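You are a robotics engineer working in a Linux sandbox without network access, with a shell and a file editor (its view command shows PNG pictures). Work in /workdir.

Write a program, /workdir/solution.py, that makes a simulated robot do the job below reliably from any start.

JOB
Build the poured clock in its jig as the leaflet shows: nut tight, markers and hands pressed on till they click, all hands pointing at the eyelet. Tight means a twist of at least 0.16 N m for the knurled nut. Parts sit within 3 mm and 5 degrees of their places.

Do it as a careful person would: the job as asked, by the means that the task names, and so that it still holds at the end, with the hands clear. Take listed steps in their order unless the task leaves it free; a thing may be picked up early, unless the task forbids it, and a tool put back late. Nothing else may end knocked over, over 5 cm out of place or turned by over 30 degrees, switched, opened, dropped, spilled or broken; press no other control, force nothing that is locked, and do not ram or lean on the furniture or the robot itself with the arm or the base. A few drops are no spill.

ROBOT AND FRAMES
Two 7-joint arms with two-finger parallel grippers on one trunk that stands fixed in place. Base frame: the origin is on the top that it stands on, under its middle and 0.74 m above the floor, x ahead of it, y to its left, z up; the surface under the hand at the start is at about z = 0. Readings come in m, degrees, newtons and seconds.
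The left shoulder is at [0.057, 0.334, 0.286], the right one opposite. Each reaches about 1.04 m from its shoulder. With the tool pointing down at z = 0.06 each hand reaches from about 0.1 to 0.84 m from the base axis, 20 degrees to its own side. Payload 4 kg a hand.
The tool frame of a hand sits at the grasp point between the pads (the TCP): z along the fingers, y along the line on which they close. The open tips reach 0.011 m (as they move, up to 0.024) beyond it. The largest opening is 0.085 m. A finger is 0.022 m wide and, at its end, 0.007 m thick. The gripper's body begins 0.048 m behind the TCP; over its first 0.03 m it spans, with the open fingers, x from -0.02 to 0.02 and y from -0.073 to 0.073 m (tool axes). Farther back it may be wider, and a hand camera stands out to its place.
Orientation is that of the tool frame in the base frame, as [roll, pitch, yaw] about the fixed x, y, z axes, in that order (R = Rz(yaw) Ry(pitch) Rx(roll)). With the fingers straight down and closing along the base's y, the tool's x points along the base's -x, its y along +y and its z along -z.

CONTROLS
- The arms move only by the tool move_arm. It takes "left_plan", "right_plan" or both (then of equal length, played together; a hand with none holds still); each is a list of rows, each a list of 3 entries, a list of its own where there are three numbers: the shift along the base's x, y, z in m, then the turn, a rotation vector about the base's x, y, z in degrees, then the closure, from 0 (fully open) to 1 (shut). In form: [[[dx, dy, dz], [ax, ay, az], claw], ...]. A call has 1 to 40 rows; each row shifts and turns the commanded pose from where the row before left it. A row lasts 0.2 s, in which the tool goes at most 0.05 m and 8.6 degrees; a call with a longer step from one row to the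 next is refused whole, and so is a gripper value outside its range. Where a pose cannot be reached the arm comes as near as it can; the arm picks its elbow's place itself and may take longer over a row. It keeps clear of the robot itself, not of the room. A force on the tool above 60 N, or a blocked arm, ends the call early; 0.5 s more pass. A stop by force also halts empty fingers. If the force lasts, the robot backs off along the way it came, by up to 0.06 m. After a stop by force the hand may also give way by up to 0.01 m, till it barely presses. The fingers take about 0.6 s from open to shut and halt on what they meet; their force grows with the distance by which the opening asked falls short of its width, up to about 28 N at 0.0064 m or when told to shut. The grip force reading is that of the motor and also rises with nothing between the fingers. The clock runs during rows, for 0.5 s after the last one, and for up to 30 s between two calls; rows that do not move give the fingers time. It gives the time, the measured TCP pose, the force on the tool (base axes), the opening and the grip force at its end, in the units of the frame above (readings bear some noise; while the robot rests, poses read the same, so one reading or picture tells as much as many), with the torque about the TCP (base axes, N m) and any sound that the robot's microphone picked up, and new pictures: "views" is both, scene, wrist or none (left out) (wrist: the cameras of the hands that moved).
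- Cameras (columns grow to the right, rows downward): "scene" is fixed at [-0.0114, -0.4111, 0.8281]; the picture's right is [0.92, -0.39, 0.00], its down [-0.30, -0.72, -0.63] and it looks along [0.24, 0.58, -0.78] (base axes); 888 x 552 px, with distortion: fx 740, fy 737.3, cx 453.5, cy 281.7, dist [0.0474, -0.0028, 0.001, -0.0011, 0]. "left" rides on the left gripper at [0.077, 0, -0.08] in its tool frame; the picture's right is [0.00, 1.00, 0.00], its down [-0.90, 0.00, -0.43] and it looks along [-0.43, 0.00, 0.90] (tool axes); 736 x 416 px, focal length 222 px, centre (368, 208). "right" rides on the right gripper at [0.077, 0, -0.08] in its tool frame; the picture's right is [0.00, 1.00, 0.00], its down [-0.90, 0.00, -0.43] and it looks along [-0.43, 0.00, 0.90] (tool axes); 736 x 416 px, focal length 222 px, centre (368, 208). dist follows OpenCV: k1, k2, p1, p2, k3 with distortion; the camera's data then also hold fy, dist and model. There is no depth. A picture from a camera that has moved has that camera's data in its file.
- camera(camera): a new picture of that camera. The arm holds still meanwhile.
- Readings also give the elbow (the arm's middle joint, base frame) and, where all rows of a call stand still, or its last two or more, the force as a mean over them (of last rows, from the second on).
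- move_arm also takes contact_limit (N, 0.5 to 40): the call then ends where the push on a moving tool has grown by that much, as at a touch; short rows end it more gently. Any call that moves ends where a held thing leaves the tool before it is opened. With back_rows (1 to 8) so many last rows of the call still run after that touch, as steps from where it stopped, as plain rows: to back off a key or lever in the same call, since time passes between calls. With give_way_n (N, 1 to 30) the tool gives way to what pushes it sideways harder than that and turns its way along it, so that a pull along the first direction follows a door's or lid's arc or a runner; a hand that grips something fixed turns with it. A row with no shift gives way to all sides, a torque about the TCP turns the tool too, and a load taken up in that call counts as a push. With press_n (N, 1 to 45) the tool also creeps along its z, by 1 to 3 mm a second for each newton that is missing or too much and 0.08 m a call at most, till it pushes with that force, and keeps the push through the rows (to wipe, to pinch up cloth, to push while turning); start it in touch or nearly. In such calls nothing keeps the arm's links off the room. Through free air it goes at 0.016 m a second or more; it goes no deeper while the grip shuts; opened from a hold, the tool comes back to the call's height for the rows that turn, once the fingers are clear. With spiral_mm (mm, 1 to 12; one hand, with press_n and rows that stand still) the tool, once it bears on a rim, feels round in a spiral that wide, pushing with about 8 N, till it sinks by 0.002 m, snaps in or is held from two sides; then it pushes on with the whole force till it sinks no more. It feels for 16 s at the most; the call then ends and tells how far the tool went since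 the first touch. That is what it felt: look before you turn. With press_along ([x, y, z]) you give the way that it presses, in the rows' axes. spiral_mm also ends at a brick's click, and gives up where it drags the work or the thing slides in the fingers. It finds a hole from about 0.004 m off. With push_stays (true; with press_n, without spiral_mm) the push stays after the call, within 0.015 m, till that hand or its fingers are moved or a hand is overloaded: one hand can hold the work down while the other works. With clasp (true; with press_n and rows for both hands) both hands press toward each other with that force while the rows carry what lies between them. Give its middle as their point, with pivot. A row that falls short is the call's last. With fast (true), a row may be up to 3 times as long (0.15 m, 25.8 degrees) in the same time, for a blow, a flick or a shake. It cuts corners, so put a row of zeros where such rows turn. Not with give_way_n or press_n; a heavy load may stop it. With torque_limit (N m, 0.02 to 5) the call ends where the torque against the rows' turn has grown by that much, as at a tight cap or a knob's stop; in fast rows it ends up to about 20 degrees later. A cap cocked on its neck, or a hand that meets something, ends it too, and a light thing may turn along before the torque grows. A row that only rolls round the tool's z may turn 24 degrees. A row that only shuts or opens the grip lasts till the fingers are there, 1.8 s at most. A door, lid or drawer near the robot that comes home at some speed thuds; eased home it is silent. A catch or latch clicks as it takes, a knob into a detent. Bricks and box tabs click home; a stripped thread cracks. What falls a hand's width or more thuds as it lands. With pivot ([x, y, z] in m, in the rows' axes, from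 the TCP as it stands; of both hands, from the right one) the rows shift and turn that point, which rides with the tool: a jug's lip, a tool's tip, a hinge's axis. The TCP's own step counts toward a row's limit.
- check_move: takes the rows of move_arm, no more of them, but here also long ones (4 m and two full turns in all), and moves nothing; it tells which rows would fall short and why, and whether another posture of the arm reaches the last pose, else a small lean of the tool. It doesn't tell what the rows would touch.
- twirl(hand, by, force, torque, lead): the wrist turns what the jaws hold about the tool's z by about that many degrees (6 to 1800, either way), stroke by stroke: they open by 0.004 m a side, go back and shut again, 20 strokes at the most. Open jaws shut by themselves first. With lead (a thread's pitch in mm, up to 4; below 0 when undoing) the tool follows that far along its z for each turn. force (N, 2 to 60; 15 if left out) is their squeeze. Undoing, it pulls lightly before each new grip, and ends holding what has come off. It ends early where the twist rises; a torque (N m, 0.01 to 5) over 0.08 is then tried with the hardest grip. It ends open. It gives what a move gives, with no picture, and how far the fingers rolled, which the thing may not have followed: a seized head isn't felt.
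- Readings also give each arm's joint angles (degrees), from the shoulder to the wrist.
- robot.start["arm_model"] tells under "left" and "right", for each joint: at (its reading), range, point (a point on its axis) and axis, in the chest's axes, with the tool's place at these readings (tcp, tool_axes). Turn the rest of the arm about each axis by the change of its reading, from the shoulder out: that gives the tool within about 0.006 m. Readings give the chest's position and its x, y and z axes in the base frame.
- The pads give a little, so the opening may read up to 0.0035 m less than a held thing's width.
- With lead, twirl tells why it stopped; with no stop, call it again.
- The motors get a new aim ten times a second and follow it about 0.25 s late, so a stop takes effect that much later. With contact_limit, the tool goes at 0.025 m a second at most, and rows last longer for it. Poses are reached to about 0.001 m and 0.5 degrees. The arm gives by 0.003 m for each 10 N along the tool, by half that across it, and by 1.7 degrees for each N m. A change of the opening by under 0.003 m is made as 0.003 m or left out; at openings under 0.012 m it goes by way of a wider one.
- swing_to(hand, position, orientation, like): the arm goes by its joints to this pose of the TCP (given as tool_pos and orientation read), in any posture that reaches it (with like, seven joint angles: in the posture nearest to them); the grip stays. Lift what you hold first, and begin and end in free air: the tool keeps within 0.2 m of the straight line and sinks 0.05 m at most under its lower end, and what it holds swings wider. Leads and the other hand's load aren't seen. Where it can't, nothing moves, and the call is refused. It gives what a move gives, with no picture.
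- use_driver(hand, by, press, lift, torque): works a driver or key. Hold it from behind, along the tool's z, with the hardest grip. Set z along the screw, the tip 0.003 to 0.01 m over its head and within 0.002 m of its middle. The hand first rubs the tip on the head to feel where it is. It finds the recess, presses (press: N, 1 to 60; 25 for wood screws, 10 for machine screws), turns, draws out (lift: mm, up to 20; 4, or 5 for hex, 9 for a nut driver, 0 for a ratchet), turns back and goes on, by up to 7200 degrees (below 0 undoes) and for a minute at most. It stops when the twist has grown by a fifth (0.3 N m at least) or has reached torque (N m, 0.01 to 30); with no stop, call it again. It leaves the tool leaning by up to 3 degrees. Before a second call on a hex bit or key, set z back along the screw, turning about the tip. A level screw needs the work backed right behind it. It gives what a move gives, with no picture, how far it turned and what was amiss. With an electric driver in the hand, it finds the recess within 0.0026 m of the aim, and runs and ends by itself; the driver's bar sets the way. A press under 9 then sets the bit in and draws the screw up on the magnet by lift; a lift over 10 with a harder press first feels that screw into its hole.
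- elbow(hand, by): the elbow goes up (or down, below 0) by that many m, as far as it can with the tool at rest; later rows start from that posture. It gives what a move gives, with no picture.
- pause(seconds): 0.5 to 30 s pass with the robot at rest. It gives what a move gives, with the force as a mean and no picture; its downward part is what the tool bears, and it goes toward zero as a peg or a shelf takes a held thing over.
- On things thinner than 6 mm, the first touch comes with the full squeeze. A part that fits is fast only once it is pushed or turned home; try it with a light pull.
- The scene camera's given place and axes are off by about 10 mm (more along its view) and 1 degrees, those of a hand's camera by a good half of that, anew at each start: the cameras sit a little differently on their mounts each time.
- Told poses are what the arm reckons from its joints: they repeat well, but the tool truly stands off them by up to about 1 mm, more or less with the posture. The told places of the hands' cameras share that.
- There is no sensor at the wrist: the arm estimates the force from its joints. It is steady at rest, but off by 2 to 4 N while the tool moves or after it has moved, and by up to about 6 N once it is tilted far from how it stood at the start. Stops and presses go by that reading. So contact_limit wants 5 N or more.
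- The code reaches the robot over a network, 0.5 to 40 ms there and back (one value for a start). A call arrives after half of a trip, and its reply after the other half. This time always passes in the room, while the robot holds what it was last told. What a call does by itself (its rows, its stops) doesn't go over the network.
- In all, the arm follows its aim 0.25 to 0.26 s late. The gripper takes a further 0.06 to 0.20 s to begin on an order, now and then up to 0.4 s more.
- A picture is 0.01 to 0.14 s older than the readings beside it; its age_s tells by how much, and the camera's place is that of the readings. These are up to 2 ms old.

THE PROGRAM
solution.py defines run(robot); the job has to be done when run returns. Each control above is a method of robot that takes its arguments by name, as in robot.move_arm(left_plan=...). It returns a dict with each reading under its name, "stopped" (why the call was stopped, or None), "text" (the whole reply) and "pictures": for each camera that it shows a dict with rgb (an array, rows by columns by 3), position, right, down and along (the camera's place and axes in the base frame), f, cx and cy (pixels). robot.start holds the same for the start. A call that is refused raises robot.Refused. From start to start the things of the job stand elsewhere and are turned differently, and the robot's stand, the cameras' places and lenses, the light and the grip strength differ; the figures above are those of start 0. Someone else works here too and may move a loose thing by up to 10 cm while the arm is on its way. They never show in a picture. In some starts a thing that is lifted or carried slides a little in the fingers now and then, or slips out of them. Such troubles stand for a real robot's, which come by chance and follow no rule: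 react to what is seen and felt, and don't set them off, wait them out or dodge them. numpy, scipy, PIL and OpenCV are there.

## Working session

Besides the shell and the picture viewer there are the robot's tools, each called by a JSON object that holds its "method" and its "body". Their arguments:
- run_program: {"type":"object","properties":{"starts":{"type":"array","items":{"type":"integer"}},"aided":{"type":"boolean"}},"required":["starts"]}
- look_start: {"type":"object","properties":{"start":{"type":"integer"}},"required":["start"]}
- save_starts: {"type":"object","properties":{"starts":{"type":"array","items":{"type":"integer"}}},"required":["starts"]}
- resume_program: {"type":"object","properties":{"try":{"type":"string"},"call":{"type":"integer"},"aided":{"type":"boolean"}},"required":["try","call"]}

Start 0 reads:
time: 0.0
left_tool_pos: [0.4071, 0.2138, 0.3203]
left_orientation: [180.0, 0.0, -179.9]
left_ft_force: [0.0, 0.0, 0.0]
left_wrist_torque: [0.0, 0.0, 0.0]
left_grip_width: 0.0851
left_gripper_force: 0.0
left_joint angles: [-36.9, 28.7, -84.6, 93.5, 28.7, 84.4, 129.9]
left_elbow: [0.2101, 0.4569, 0.6581]
right_tool_pos: [0.4304, -0.1619, 0.3604]
right_orientation: [180.0, 0.0, -180.0]
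right_ft_force: [0.0, 0.0, 0.0]
right_wrist_torque: [0.0, 0.0, 0.0]
right_grip_width: 0.0851
right_gripper_force: 0.0
right_joint angles: [-8.2, 17.9, -45.6, 80.9, 12.7, 86.5, 143.2]
right_elbow: [0.183, -0.355, 0.6879]
chest position: [0.0, -0.0001, 0.2858]
chest axes: [[1.0, 0.0, 0.0], [0.0, 1.0, 0.0], [0.0, 0.0, 1.0]]
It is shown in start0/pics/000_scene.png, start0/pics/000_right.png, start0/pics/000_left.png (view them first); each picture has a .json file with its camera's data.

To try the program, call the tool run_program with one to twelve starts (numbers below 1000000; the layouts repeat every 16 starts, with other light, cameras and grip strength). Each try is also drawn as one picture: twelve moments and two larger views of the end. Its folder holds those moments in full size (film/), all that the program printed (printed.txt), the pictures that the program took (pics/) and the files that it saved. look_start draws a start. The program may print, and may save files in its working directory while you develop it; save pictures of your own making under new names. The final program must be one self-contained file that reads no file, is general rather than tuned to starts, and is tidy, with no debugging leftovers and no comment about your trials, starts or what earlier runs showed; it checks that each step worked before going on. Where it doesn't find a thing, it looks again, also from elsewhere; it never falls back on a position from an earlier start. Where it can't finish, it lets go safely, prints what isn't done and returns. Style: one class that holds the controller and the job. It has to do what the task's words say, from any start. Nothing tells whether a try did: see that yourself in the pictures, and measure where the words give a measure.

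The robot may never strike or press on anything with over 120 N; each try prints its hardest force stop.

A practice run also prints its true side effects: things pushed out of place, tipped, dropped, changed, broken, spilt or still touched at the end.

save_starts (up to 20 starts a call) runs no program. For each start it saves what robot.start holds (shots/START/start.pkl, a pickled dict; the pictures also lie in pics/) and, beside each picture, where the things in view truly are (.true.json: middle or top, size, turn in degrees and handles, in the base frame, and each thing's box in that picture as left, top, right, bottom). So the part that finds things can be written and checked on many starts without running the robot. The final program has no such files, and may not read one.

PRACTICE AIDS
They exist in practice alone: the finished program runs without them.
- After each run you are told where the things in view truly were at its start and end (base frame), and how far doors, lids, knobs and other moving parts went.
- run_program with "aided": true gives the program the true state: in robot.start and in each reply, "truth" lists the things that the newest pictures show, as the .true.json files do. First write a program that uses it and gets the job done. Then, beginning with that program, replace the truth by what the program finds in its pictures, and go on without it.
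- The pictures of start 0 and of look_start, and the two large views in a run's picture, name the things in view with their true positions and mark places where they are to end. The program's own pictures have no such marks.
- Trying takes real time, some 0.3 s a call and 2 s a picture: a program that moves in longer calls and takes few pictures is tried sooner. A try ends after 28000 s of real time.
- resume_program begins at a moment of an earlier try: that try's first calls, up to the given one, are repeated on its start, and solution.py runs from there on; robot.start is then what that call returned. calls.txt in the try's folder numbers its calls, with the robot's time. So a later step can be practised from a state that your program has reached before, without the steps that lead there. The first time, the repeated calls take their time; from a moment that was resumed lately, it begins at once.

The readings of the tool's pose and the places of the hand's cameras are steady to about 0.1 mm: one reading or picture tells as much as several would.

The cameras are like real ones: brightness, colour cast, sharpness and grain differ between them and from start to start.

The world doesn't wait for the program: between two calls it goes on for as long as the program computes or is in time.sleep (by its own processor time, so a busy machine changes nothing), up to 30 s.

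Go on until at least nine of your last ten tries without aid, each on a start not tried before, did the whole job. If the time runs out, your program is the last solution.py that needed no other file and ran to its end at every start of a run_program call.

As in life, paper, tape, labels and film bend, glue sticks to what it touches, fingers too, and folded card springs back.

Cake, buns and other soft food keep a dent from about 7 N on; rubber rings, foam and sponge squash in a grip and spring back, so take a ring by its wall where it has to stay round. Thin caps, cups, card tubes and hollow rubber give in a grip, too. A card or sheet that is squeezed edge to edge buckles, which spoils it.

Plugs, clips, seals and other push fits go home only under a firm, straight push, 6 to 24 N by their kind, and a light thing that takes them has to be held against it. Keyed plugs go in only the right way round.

```bash
cd /workdir; ls -laR . | head -50; for f in start0/pics/*.json; do echo $f; cat $f; echo; done; nproc; free -g; python3 -c "import cv2,scipy,numpy;print(cv2.__version__,scipy.__version__,numpy.__version__)"; pip list 2>/dev/null
```

```text
.:
total 16
drwxr-xr-x  4 agent agent 4096 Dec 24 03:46 .
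drwxr-xr-x 22 root  root  4096 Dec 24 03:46 ..
drwxr-xr-x  2 agent agent 4096 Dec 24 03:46 pics
drwxr-xr-x  3 agent agent 4096 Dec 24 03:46 start0

./pics:
total 8
drwxr-xr-x 2 agent agent 4096 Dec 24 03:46 .
drwxr-xr-x 4 agent agent 4096 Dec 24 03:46 ..

./start0:
total 12
drwxr-xr-x 3 agent agent 4096 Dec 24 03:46 .
drwxr-xr-x 4 agent agent 4096 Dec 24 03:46 ..
drwxr-xr-x 2 agent agent 4096 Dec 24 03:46 pics

./start0/pics:
total 1544
drwxr-xr-x 2 agent agent   4096 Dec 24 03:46 .
drwxr-xr-x 3 agent agent   4096 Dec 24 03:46 ..
-rw-r--r-- 1 agent agent    195 Jan  1  1970 000_left.json
-rw-r--r-- 1 agent agent 446863 Jan  1  1970 000_left.png
-rw-r--r-- 1 agent agent    194 Jan  1  1970 000_right.json
-rw-r--r-- 1 agent agent 464989 Jan  1  1970 000_right.png
-rw-r--r-- 1 agent agent    277 Jan  1  1970 000_scene.json
-rw-r--r-- 1 agent agent 639790 Jan  1  1970 000_scene.png
start0/pics/000_left.json
{"position": [0.3302, 0.2125, 0.4002], "right": [-0.0013, 1.0, 0.0021], "down": [0.9035, 0.0003, 0.4286], "along": [0.4286, 0.0025, -0.9035], "f": 221.5, "cx": 368.0, "cy": 208.0, "age_s": 0.042}
start0/pics/000_right.json
{"position": [0.353, -0.1622, 0.441], "right": [0.0001, 1.0, 0.0019], "down": [0.9031, -0.0009, 0.4294], "along": [0.4294, 0.0016, -0.9031], "f": 221.5, "cx": 368.0, "cy": 208.0, "age_s": 0.051}
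start0/pics/000_scene.json
{"position": [-0.0114, -0.4111, 0.8281], "right": [0.9212, -0.3892, 0.0], "down": [-0.3033, -0.718, -0.6265], "along": [0.2438, 0.5771, -0.7794], "f": 740.0, "cx": 453.5, "cy": 281.7, "fy": 737.3, "dist": [0.0474, -0.0028, 0.001, -0.0011, 0], "model": "radial", "age_s": 0.053}
2
               total        used        free      shared  buff/cache   available
Mem:               3           0           3           0           0           3
Swap:              0           0           0
4.12.0 1.16.1 2.3.5
```

View /workdir/start0/pics/000_scene.png

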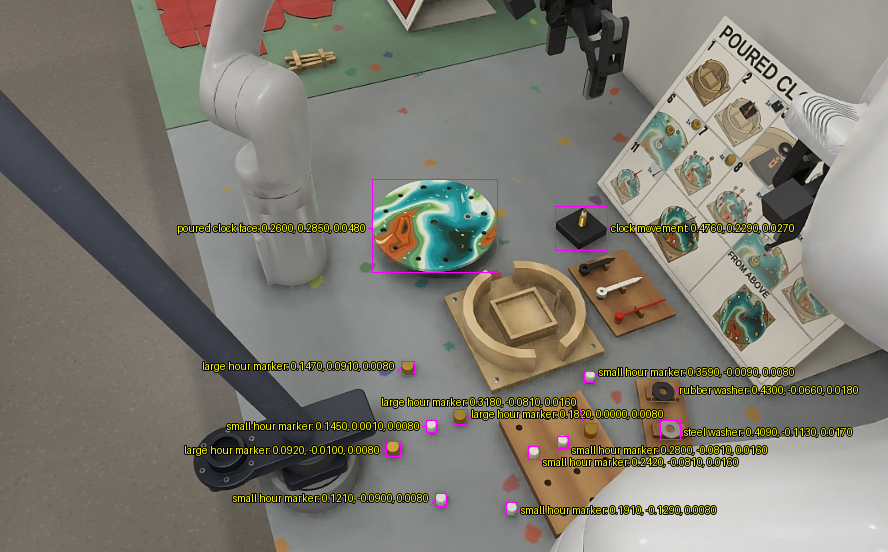

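View /workdir/start0/pics/000_right.png

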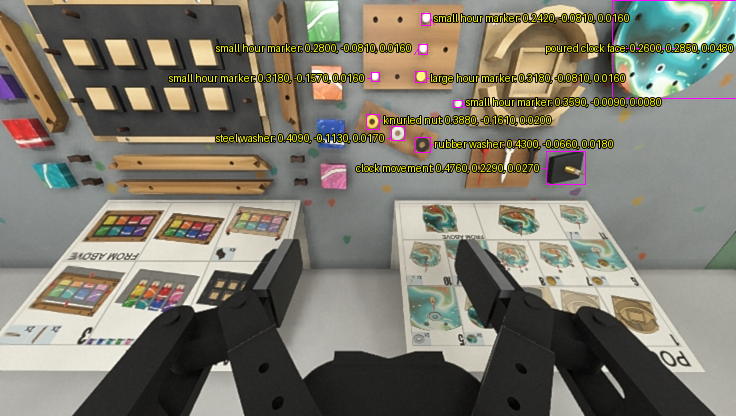

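View /workdir/start0/pics/000_left.png

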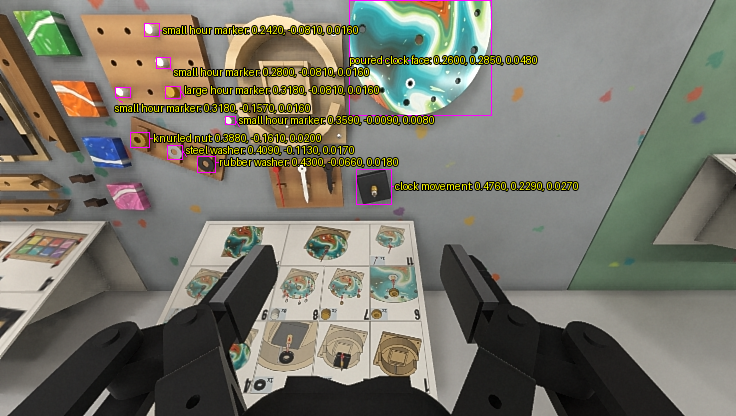

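{"method": "save_starts", "body": {"starts": [0,1,2,3,4,5,6,7,8,9,10,11,12,13,14,15]}}

```text
shots/0: start.pkl, pics/000_scene.true.json, pics/000_right.true.json, pics/000_left.true.json
shots/1: start.pkl, pics/000_scene.true.json, pics/000_right.true.json, pics/000_left.true.json
shots/2: start.pkl, pics/000_scene.true.json, pics/000_right.true.json, pics/000_left.true.json
shots/3: start.pkl, pics/000_scene.true.json, pics/000_right.true.json, pics/000_left.true.json
shots/4: start.pkl, pics/000_scene.true.json, pics/000_right.true.json, pics/000_left.true.json
shots/5: start.pkl, pics/000_scene.true.json, pics/000_right.true.json, pics/000_left.true.json
shots/6: start.pkl, pics/000_scene.true.json, pics/000_right.true.json, pics/000_left.true.json
shots/7: start.pkl, pics/000_scene.true.json, pics/000_right.true.json, pics/000_left.true.json
shots/8: start.pkl, pics/000_scene.true.json, pics/000_right.true.json, pics/000_left.true.json
shots/9: start.pkl, pics/000_scene.true.json, pics/000_right.true.json, pics/000_left.true.json
shots/10: start.pkl, pics/000_scene.true.json, pics/000_right.true.json, pics/000_left.true.json
shots/11: start.pkl, pics/000_scene.true.json, pics/000_right.true.json, pics/000_left.true.json
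shots/12: start.pkl, pics/000_scene.true.json, pics/000_right.true.json, pics/000_left.true.json
shots/13: start.pkl, pics/000_scene.true.json, pics/000_right.true.json, pics/000_left.true.json
shots/14: start.pkl, pics/000_scene.true.json, pics/000_right.true.json, pics/000_left.true.json
shots/15: start.pkl, pics/000_scene.true.json, pics/000_right.true.json, pics/000_left.true.json
```

```bash
cd /workdir; ls -R shots/0; for c in scene right left; do python3 -c "
import json
d=json.load(open('shots/0/pics/000_$c.true.json'))
print(type(d))
for x in (d if isinstance(d,list) else d.items()): print(x)
"; done; python3 -c "
import pickle
d=pickle.load(open('shots/0/start.pkl','rb'))
for k,v in d.items():
    if k!='pictures': print(k,v)
for k,v in d['pictures'].items(): print(k,{a:(b if a!='rgb' else b.shape) for a,b in v.items()})
"
```

```text
shots/0:
pics
start.pkl

shots/0/pics:
000_left.json
000_left.png
000_left.true.json
000_right.json
000_right.png
000_right.true.json
000_scene.json
000_scene.png
000_scene.true.json
<class 'dict'>
('time_s', 0.0)
('things', [{'name': 'clock movement', 'centre': [0.476, 0.229, 0.027], 'size': [0.056, 0.056, 0.055], 'yaw': 13.0, 'tilt': 0, 'foot_top_z': [0.0, 0.055], 'box': [555, 206, 607, 250]}, {'name': 'poured clock face', 'centre': [0.26, 0.285, 0.048], 'size': [0.18, 0.18, 0.006], 'yaw': -99.0, 'tilt': 0, 'foot_top_z': [0.045, 0.051], 'box': [372, 179, 497, 272]}, {'name': 'rubber washer', 'centre': [0.43, -0.066, 0.018], 'size': [0.027, 0.027, 0.003], 'yaw': -113.0, 'tilt': 0, 'foot_top_z': [0.016, 0.019], 'box': [651, 381, 675, 401]}, {'name': 'steel washer', 'centre': [0.409, -0.113, 0.017], 'size': [0.023, 0.023, 0.002], 'yaw': -113.0, 'tilt': 0, 'foot_top_z': [0.016, 0.018], 'box': [660, 420, 680, 439]}, {'name': 'large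 hour marker', 'centre': [0.147, 0.091, 0.008], 'size': [0.016, 0.016, 0.015], 'yaw': 172.0, 'tilt': 0, 'foot_top_z': [0.0, 0.015], 'box': [401, 361, 414, 375]}, {'name': 'small hour marker', 'centre': [0.28, -0.081, 0.016], 'size': [0.012, 0.012, 0.015], 'yaw': -90.0, 'tilt': 0, 'foot_top_z': [0.009, 0.024], 'box': [557, 436, 568, 448]}, {'name': 'small hour marker', 'centre': [0.191, -0.129, 0.008], 'size': [0.012, 0.012, 0.015], 'yaw': -71.0, 'tilt': 0, 'foot_top_z': [0.0, 0.015], 'box': [506, 502, 517, 515]}, {'name': 'large hour marker', 'centre': [0.182, 0.0, 0.008], 'size': [0.016, 0.016, 0.015], 'yaw': 153.0, 'tilt': 0, 'foot_top_z': [0.0, 0.015], 'box': [453, 409, 467, 424]}, {'name': 'small hour marker', 'centre': [0.359, -0.009, 0.008], 'size': [0.012, 0.012, 0.015], 'yaw': 158.0, 'tilt': 0, 'foot_top_z': [0.0, 0.015], 'box': [584, 371, 595, 382]}, {'name': 'small hour marker', 'centre': [0.242, -0.081, 0.016], 'size': [0.012, 0.012, 0.015], 'yaw': -90.0, 'tilt': 0, 'foot_top_z': [0.009, 0.024], 'box': [528, 446, 539, 459]}, {'name': 'large hour marker', 'centre': [0.092, -0.01, 0.008], 'size': [0.016, 0.016, 0.015], 'yaw': -142.0, 'tilt': 0, 'foot_top_z': [0.0, 0.015], 'box': [386, 441, 400, 456]}, {'name': 'small hour marker', 'centre': [0.318, -0.157, 0.016], 'size': [0.012, 0.012, 0.015], 'yaw': -90.0, 'tilt': 0, 'foot_top_z': [0.009, 0.024]}, {'name': 'small hour marker', 'centre': [0.145, 0.001, 0.008], 'size': [0.012, 0.012, 0.015], 'yaw': 3.0, 'tilt': 0, 'foot_top_z': [0.0, 0.015], 'box': [426, 420, 436, 432]}, {'name': 'large hour marker', 'centre': [0.318, -0.081, 0.016], 'size': [0.016, 0.016, 0.015], 'yaw': -90.0, 'tilt': 0, 'foot_top_z': [0.009, 0.024], 'box': [583, 423, 597, 439]}, {'name': 'small hour marker', 'centre': [0.121, -0.09, 0.008], 'size':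 [0.012, 0.012, 0.015], 'yaw': -78.0, 'tilt': 0, 'foot_top_z': [0.0, 0.015], 'box': [435, 493, 446, 506]}, {'name': 'knurled nut', 'centre': [0.388, -0.161, 0.02], 'size': [0.023, 0.023, 0.008], 'yaw': -113.0, 'tilt': 0, 'foot_top_z': [0.016, 0.024]}])
<class 'dict'>
('time_s', 0.0)
('things', [{'name': 'clock movement', 'centre': [0.476, 0.229, 0.027], 'size': [0.056, 0.056, 0.055], 'yaw': 13.0, 'tilt': 0, 'foot_top_z': [0.0, 0.055], 'box': [546, 151, 585, 184]}, {'name': 'poured clock face', 'centre': [0.26, 0.285, 0.048], 'size': [0.18, 0.18, 0.006], 'yaw': -99.0, 'tilt': 0, 'foot_top_z': [0.045, 0.051], 'box': [612, 0, 736, 98]}, {'name': 'rubber washer', 'centre': [0.43, -0.066, 0.018], 'size': [0.027, 0.027, 0.003], 'yaw': -113.0, 'tilt': 0, 'foot_top_z': [0.016, 0.019], 'box': [415, 137, 430, 152]}, {'name': 'steel washer', 'centre': [0.409, -0.113, 0.017], 'size': [0.023, 0.023, 0.002], 'yaw': -113.0, 'tilt': 0, 'foot_top_z': [0.016, 0.018], 'box': [391, 126, 404, 140]}, {'name': 'large hour marker', 'centre': [0.147, 0.091, 0.008], 'size': [0.016, 0.016, 0.015], 'yaw': 172.0, 'tilt': 0, 'foot_top_z': [0.0, 0.015]}, {'name': 'small hour marker', 'centre': [0.28, -0.081, 0.016], 'size': [0.012, 0.012, 0.015], 'yaw': -90.0, 'tilt': 0, 'foot_top_z': [0.009, 0.024], 'box': [418, 44, 427, 54]}, {'name': 'small hour marker', 'centre': [0.191, -0.129, 0.008], 'size': [0.012, 0.012, 0.015], 'yaw': -71.0, 'tilt': 0, 'foot_top_z': [0.0, 0.015]}, {'name': 'large hour marker', 'centre': [0.182, 0.0, 0.008], 'size': [0.016, 0.016, 0.015], 'yaw': 153.0, 'tilt': 0, 'foot_top_z': [0.0, 0.015]}, {'name': 'small hour marker', 'centre': [0.359, -0.009, 0.008], 'size': [0.012, 0.012, 0.015], 'yaw': 158.0, 'tilt': 0, 'foot_top_z': [0.0, 0.015], 'box': [453, 100, 462, 107]}, {'name':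 'small hour marker', 'centre': [0.242, -0.081, 0.016], 'size': [0.012, 0.012, 0.015], 'yaw': -90.0, 'tilt': 0, 'foot_top_z': [0.009, 0.024], 'box': [421, 13, 430, 25]}, {'name': 'large hour marker', 'centre': [0.092, -0.01, 0.008], 'size': [0.016, 0.016, 0.015], 'yaw': -142.0, 'tilt': 0, 'foot_top_z': [0.0, 0.015]}, {'name': 'small hour marker', 'centre': [0.318, -0.157, 0.016], 'size': [0.012, 0.012, 0.015], 'yaw': -90.0, 'tilt': 0, 'foot_top_z': [0.009, 0.024], 'box': [371, 72, 379, 81]}, {'name': 'small hour marker', 'centre': [0.145, 0.001, 0.008], 'size': [0.012, 0.012, 0.015], 'yaw': 3.0, 'tilt': 0, 'foot_top_z': [0.0, 0.015]}, {'name': 'large hour marker', 'centre': [0.318, -0.081, 0.016], 'size': [0.016, 0.016, 0.015], 'yaw': -90.0, 'tilt': 0, 'foot_top_z': [0.009, 0.024], 'box': [415, 71, 426, 82]}, {'name': 'small hour marker', 'centre': [0.121, -0.09, 0.008], 'size': [0.012, 0.012, 0.015], 'yaw': -78.0, 'tilt': 0, 'foot_top_z': [0.0, 0.015]}, {'name': 'knurled nut', 'centre': [0.388, -0.161, 0.02], 'size': [0.023, 0.023, 0.008], 'yaw': -113.0, 'tilt': 0, 'foot_top_z': [0.016, 0.024], 'box': [366, 114, 379, 129]}])
<class 'dict'>
('time_s', 0.0)
('things', [{'name': 'clock movement', 'centre': [0.476, 0.229, 0.027], 'size': [0.056, 0.056, 0.055], 'yaw': 13.0, 'tilt': 0, 'foot_top_z': [0.0, 0.055], 'box': [356, 169, 391, 204]}, {'name': 'poured clock face', 'centre': [0.26, 0.285, 0.048], 'size': [0.18, 0.18, 0.006], 'yaw': -99.0, 'tilt': 0, 'foot_top_z': [0.045, 0.051], 'box': [349, 0, 491, 115]}, {'name': 'rubber washer', 'centre': [0.43, -0.066, 0.018], 'size': [0.027, 0.027, 0.003], 'yaw': -113.0, 'tilt': 0, 'foot_top_z': [0.016, 0.019], 'box': [197, 156, 215, 172]}, {'name': 'steel washer', 'centre': [0.409, -0.113, 0.017], 'size': [0.023, 0.023, 0.002], 'yaw':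 -113.0, 'tilt': 0, 'foot_top_z': [0.016, 0.018], 'box': [167, 145, 182, 159]}, {'name': 'large hour marker', 'centre': [0.147, 0.091, 0.008], 'size': [0.016, 0.016, 0.015], 'yaw': 172.0, 'tilt': 0, 'foot_top_z': [0.0, 0.015]}, {'name': 'small hour marker', 'centre': [0.28, -0.081, 0.016], 'size': [0.012, 0.012, 0.015], 'yaw': -90.0, 'tilt': 0, 'foot_top_z': [0.009, 0.024], 'box': [156, 57, 170, 68]}, {'name': 'small hour marker', 'centre': [0.191, -0.129, 0.008], 'size': [0.012, 0.012, 0.015], 'yaw': -71.0, 'tilt': 0, 'foot_top_z': [0.0, 0.015]}, {'name': 'large hour marker', 'centre': [0.182, 0.0, 0.008], 'size': [0.016, 0.016, 0.015], 'yaw': 153.0, 'tilt': 0, 'foot_top_z': [0.0, 0.015]}, {'name': 'small hour marker', 'centre': [0.359, -0.009, 0.008], 'size': [0.012, 0.012, 0.015], 'yaw': 158.0, 'tilt': 0, 'foot_top_z': [0.0, 0.015], 'box': [225, 116, 235, 124]}, {'name': 'small hour marker', 'centre': [0.242, -0.081, 0.016], 'size': [0.012, 0.012, 0.015], 'yaw': -90.0, 'tilt': 0, 'foot_top_z': [0.009, 0.024], 'box': [144, 23, 159, 36]}, {'name': 'large hour marker', 'centre': [0.092, -0.01, 0.008], 'size': [0.016, 0.016, 0.015], 'yaw': -142.0, 'tilt': 0, 'foot_top_z': [0.0, 0.015]}, {'name': 'small hour marker', 'centre': [0.318, -0.157, 0.016], 'size': [0.012, 0.012, 0.015], 'yaw': -90.0, 'tilt': 0, 'foot_top_z': [0.009, 0.024], 'box': [115, 87, 130, 97]}, {'name': 'small hour marker', 'centre': [0.145, 0.001, 0.008], 'size': [0.012, 0.012, 0.015], 'yaw': 3.0, 'tilt': 0, 'foot_top_z': [0.0, 0.015]}, {'name': 'large hour marker', 'centre': [0.318, -0.081, 0.016], 'size': [0.016, 0.016, 0.015], 'yaw': -90.0, 'tilt': 0, 'foot_top_z': [0.009, 0.024], 'box': [165, 86, 180, 98]}, {'name': 'small hour marker', 'centre': [0.121, -0.09, 0.008], 'size': [0.012, 0.012, 0.015],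 'yaw': -78.0, 'tilt': 0, 'foot_top_z': [0.0, 0.015]}, {'name': 'knurled nut', 'centre': [0.388, -0.161, 0.02], 'size': [0.023, 0.023, 0.008], 'yaw': -113.0, 'tilt': 0, 'foot_top_z': [0.016, 0.024], 'box': [130, 132, 149, 147]}])
stopped None
text time: 0.0
left_tool_pos: [0.4071, 0.2138, 0.3203]
left_orientation: [180.0, 0.0, -179.9]
left_ft_force: [0.0, 0.0, 0.0]
left_wrist_torque: [0.0, 0.0, 0.0]
left_grip_width: 0.0851
left_gripper_force: 0.0
left_joint angles: [-36.9, 28.7, -84.6, 93.5, 28.7, 84.4, 129.9]
left_elbow: [0.2101, 0.4569, 0.6581]
right_tool_pos: [0.4304, -0.1619, 0.3604]
right_orientation: [180.0, 0.0, -180.0]
right_ft_force: [0.0, 0.0, 0.0]
right_wrist_torque: [0.0, 0.0, 0.0]
right_grip_width: 0.0851
right_gripper_force: 0.0
right_joint angles: [-8.2, 17.9, -45.6, 80.9, 12.7, 86.5, 143.2]
right_elbow: [0.183, -0.355, 0.6879]
chest position: [0.0, -0.0001, 0.2858]
chest axes: [[1.0, 0.0, 0.0], [0.0, 1.0, 0.0], [0.0, 0.0, 1.0]]
time 0.0
left_tool_pos [0.4071, 0.2138, 0.3203]
left_orientation [180.0, 0.0, -179.9]
left_ft_force [0.0, 0.0, 0.0]
left_wrist_torque [0.0, 0.0, 0.0]
left_grip_width 0.0851
left_gripper_force 0.0
left_joint angles [-36.9, 28.7, -84.6, 93.5, 28.7, 84.4, 129.9]
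left_elbow [0.2101, 0.4569, 0.6581]
right_tool_pos [0.4304, -0.1619, 0.3604]
right_orientation [180.0, 0.0, -180.0]
right_ft_force [0.0, 0.0, 0.0]
right_wrist_torque [0.0, 0.0, 0.0]
right_grip_width 0.0851
right_gripper_force 0.0
right_joint angles [-8.2, 17.9, -45.6, 80.9, 12.7, 86.5, 143.2]
right_elbow [0.183, -0.355, 0.6879]
chest position [0.0, -0.0001, 0.2858]
chest axes [[1.0, 0.0, 0.0], [0.0, 1.0, 0.0], [0.0, 0.0, 1.0]]
arm_model {'left': {'at': [-36.93, 28.72, -84.58, 93.49, 28.73, 84.39, 129.94], 'range': [[-175.0, 175.0], [-126.0, 126.0], [-175.0, 175.0], [2.0, 145.0], [-175.0, 175.0], [-117.0, 117.0], [-175.0, 175.0]], 'point': [[0.06, 0.33, -0.1283], [0.0568, 0.3343, 0.0], [0.1337, 0.4001, 0.1845], [0.2105, 0.457, 0.3721], [0.3397, 0.2943, 0.3546], [0.4073, 0.2135, 0.3441], [0.4071, 0.2135, 0.1767]], 'axis': [[0.0, 0.0, -1.0], [-0.6009, 0.7993, 0.0], [0.3841, 0.2887, 0.877], [0.6412, 0.6001, -0.4784], [0.6397, -0.7623, -0.0987], [0.766, 0.6429, 0.0], [-0.0006, 0.0007, -1.0]], 'slides': [False, False, False, False, False, False, False], 'tcp': [0.407, 0.2136, 0.0346], 'tool_axes': [[-1.0, -0.0012, 0.0006], [-0.0012, 1.0, 0.0007], [-0.0006, 0.0007, -1.0]]}, 'right': {'at': [-8.21, 17.91, -45.59, 80.85, 12.69, 86.46, 143.24], 'range': [[-175.0, 175.0], [-126.0, 126.0], [-175.0, 175.0], [2.0, 145.0], [-175.0, 175.0], [-117.0, 117.0], [-175.0, 175.0]], 'point': [[0.06, -0.33, -0.1283], [0.0592, -0.3353, 0.0], [0.1223, -0.3509, 0.2002], [0.1827, -0.3551, 0.4018], [0.3457, -0.2255, 0.3905], [0.4304, -0.1621, 0.384], [0.4303, -0.1619, 0.2165]], 'axis': [[0.0, 0.0, 1.0], [0.1428, 0.9898, 0.0], [-0.3043, 0.0439, -0.9516], [-0.5729, 0.7897, 0.2196], [-0.7997, -0.5972, 0.0612], [-0.5983, 0.8012, 0.0003], [-0.0003, -0.0006, 1.0]], 'slides': [False, False, False, False, False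, False, False], 'tcp': [0.4303, -0.1618, 0.0745], 'tool_axes': [[-1.0, 0.0002, -0.0003], [0.0002, 1.0, 0.0006], [0.0003, 0.0006, -1.0]]}}
scene {'position': array([-0.0114, -0.4111,  0.8281]), 'right': array([ 0.9212, -0.3892,  0.    ]), 'down': array([-0.3033, -0.718 , -0.6265]), 'along': array([ 0.2438,  0.5771, -0.7794]), 'f': 740.0, 'cx': 453.5, 'cy': 281.7, 'fy': 737.3, 'dist': array([ 0.0474, -0.0028,  0.001 , -0.0011,  0.    ]), 'model': 'radial', 'age_s': 0.053, 'rgb': (552, 888, 3)}
right {'position': array([ 0.353 , -0.1622,  0.441 ]), 'right': array([1.0e-04, 1.0e+00, 1.9e-03]), 'down': array([ 9.031e-01, -9.000e-04,  4.294e-01]), 'along': array([ 0.4294,  0.0016, -0.9031]), 'f': 221.5, 'cx': 368.0, 'cy': 208.0, 'age_s': 0.051, 'rgb': (416, 736, 3)}
left {'position': array([0.3302, 0.2125, 0.4002]), 'right': array([-0.0013,  1.    ,  0.0021]), 'down': array([9.035e-01, 3.000e-04, 4.286e-01]), 'along': array([ 0.4286,  0.0025, -0.9035]), 'f': 221.5, 'cx': 368.0, 'cy': 208.0, 'age_s': 0.042, 'rgb': (416, 736, 3)}
```

```bash
cd /workdir; mkdir -p v; python3 -c "
import pickle,cv2,numpy as np
for g in range(4):
    ims=[]
    for s in range(4*g,4*g+4):
        d=pickle.load(open(f'shots/{s}/start.pkl','rb'))
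        im=d['pictures']['scene']['rgb'][:,:,::-1].copy()
        cv2.putText(im,str(s),(10,30),0,1,(0,0,255),2)
        ims.append(im)
    cv2.imwrite(f'v/sc{g}.png',np.vstack([np.hstack(ims[:2]),np.hstack(ims[2:])]))
"
```

```text
(no output)
```

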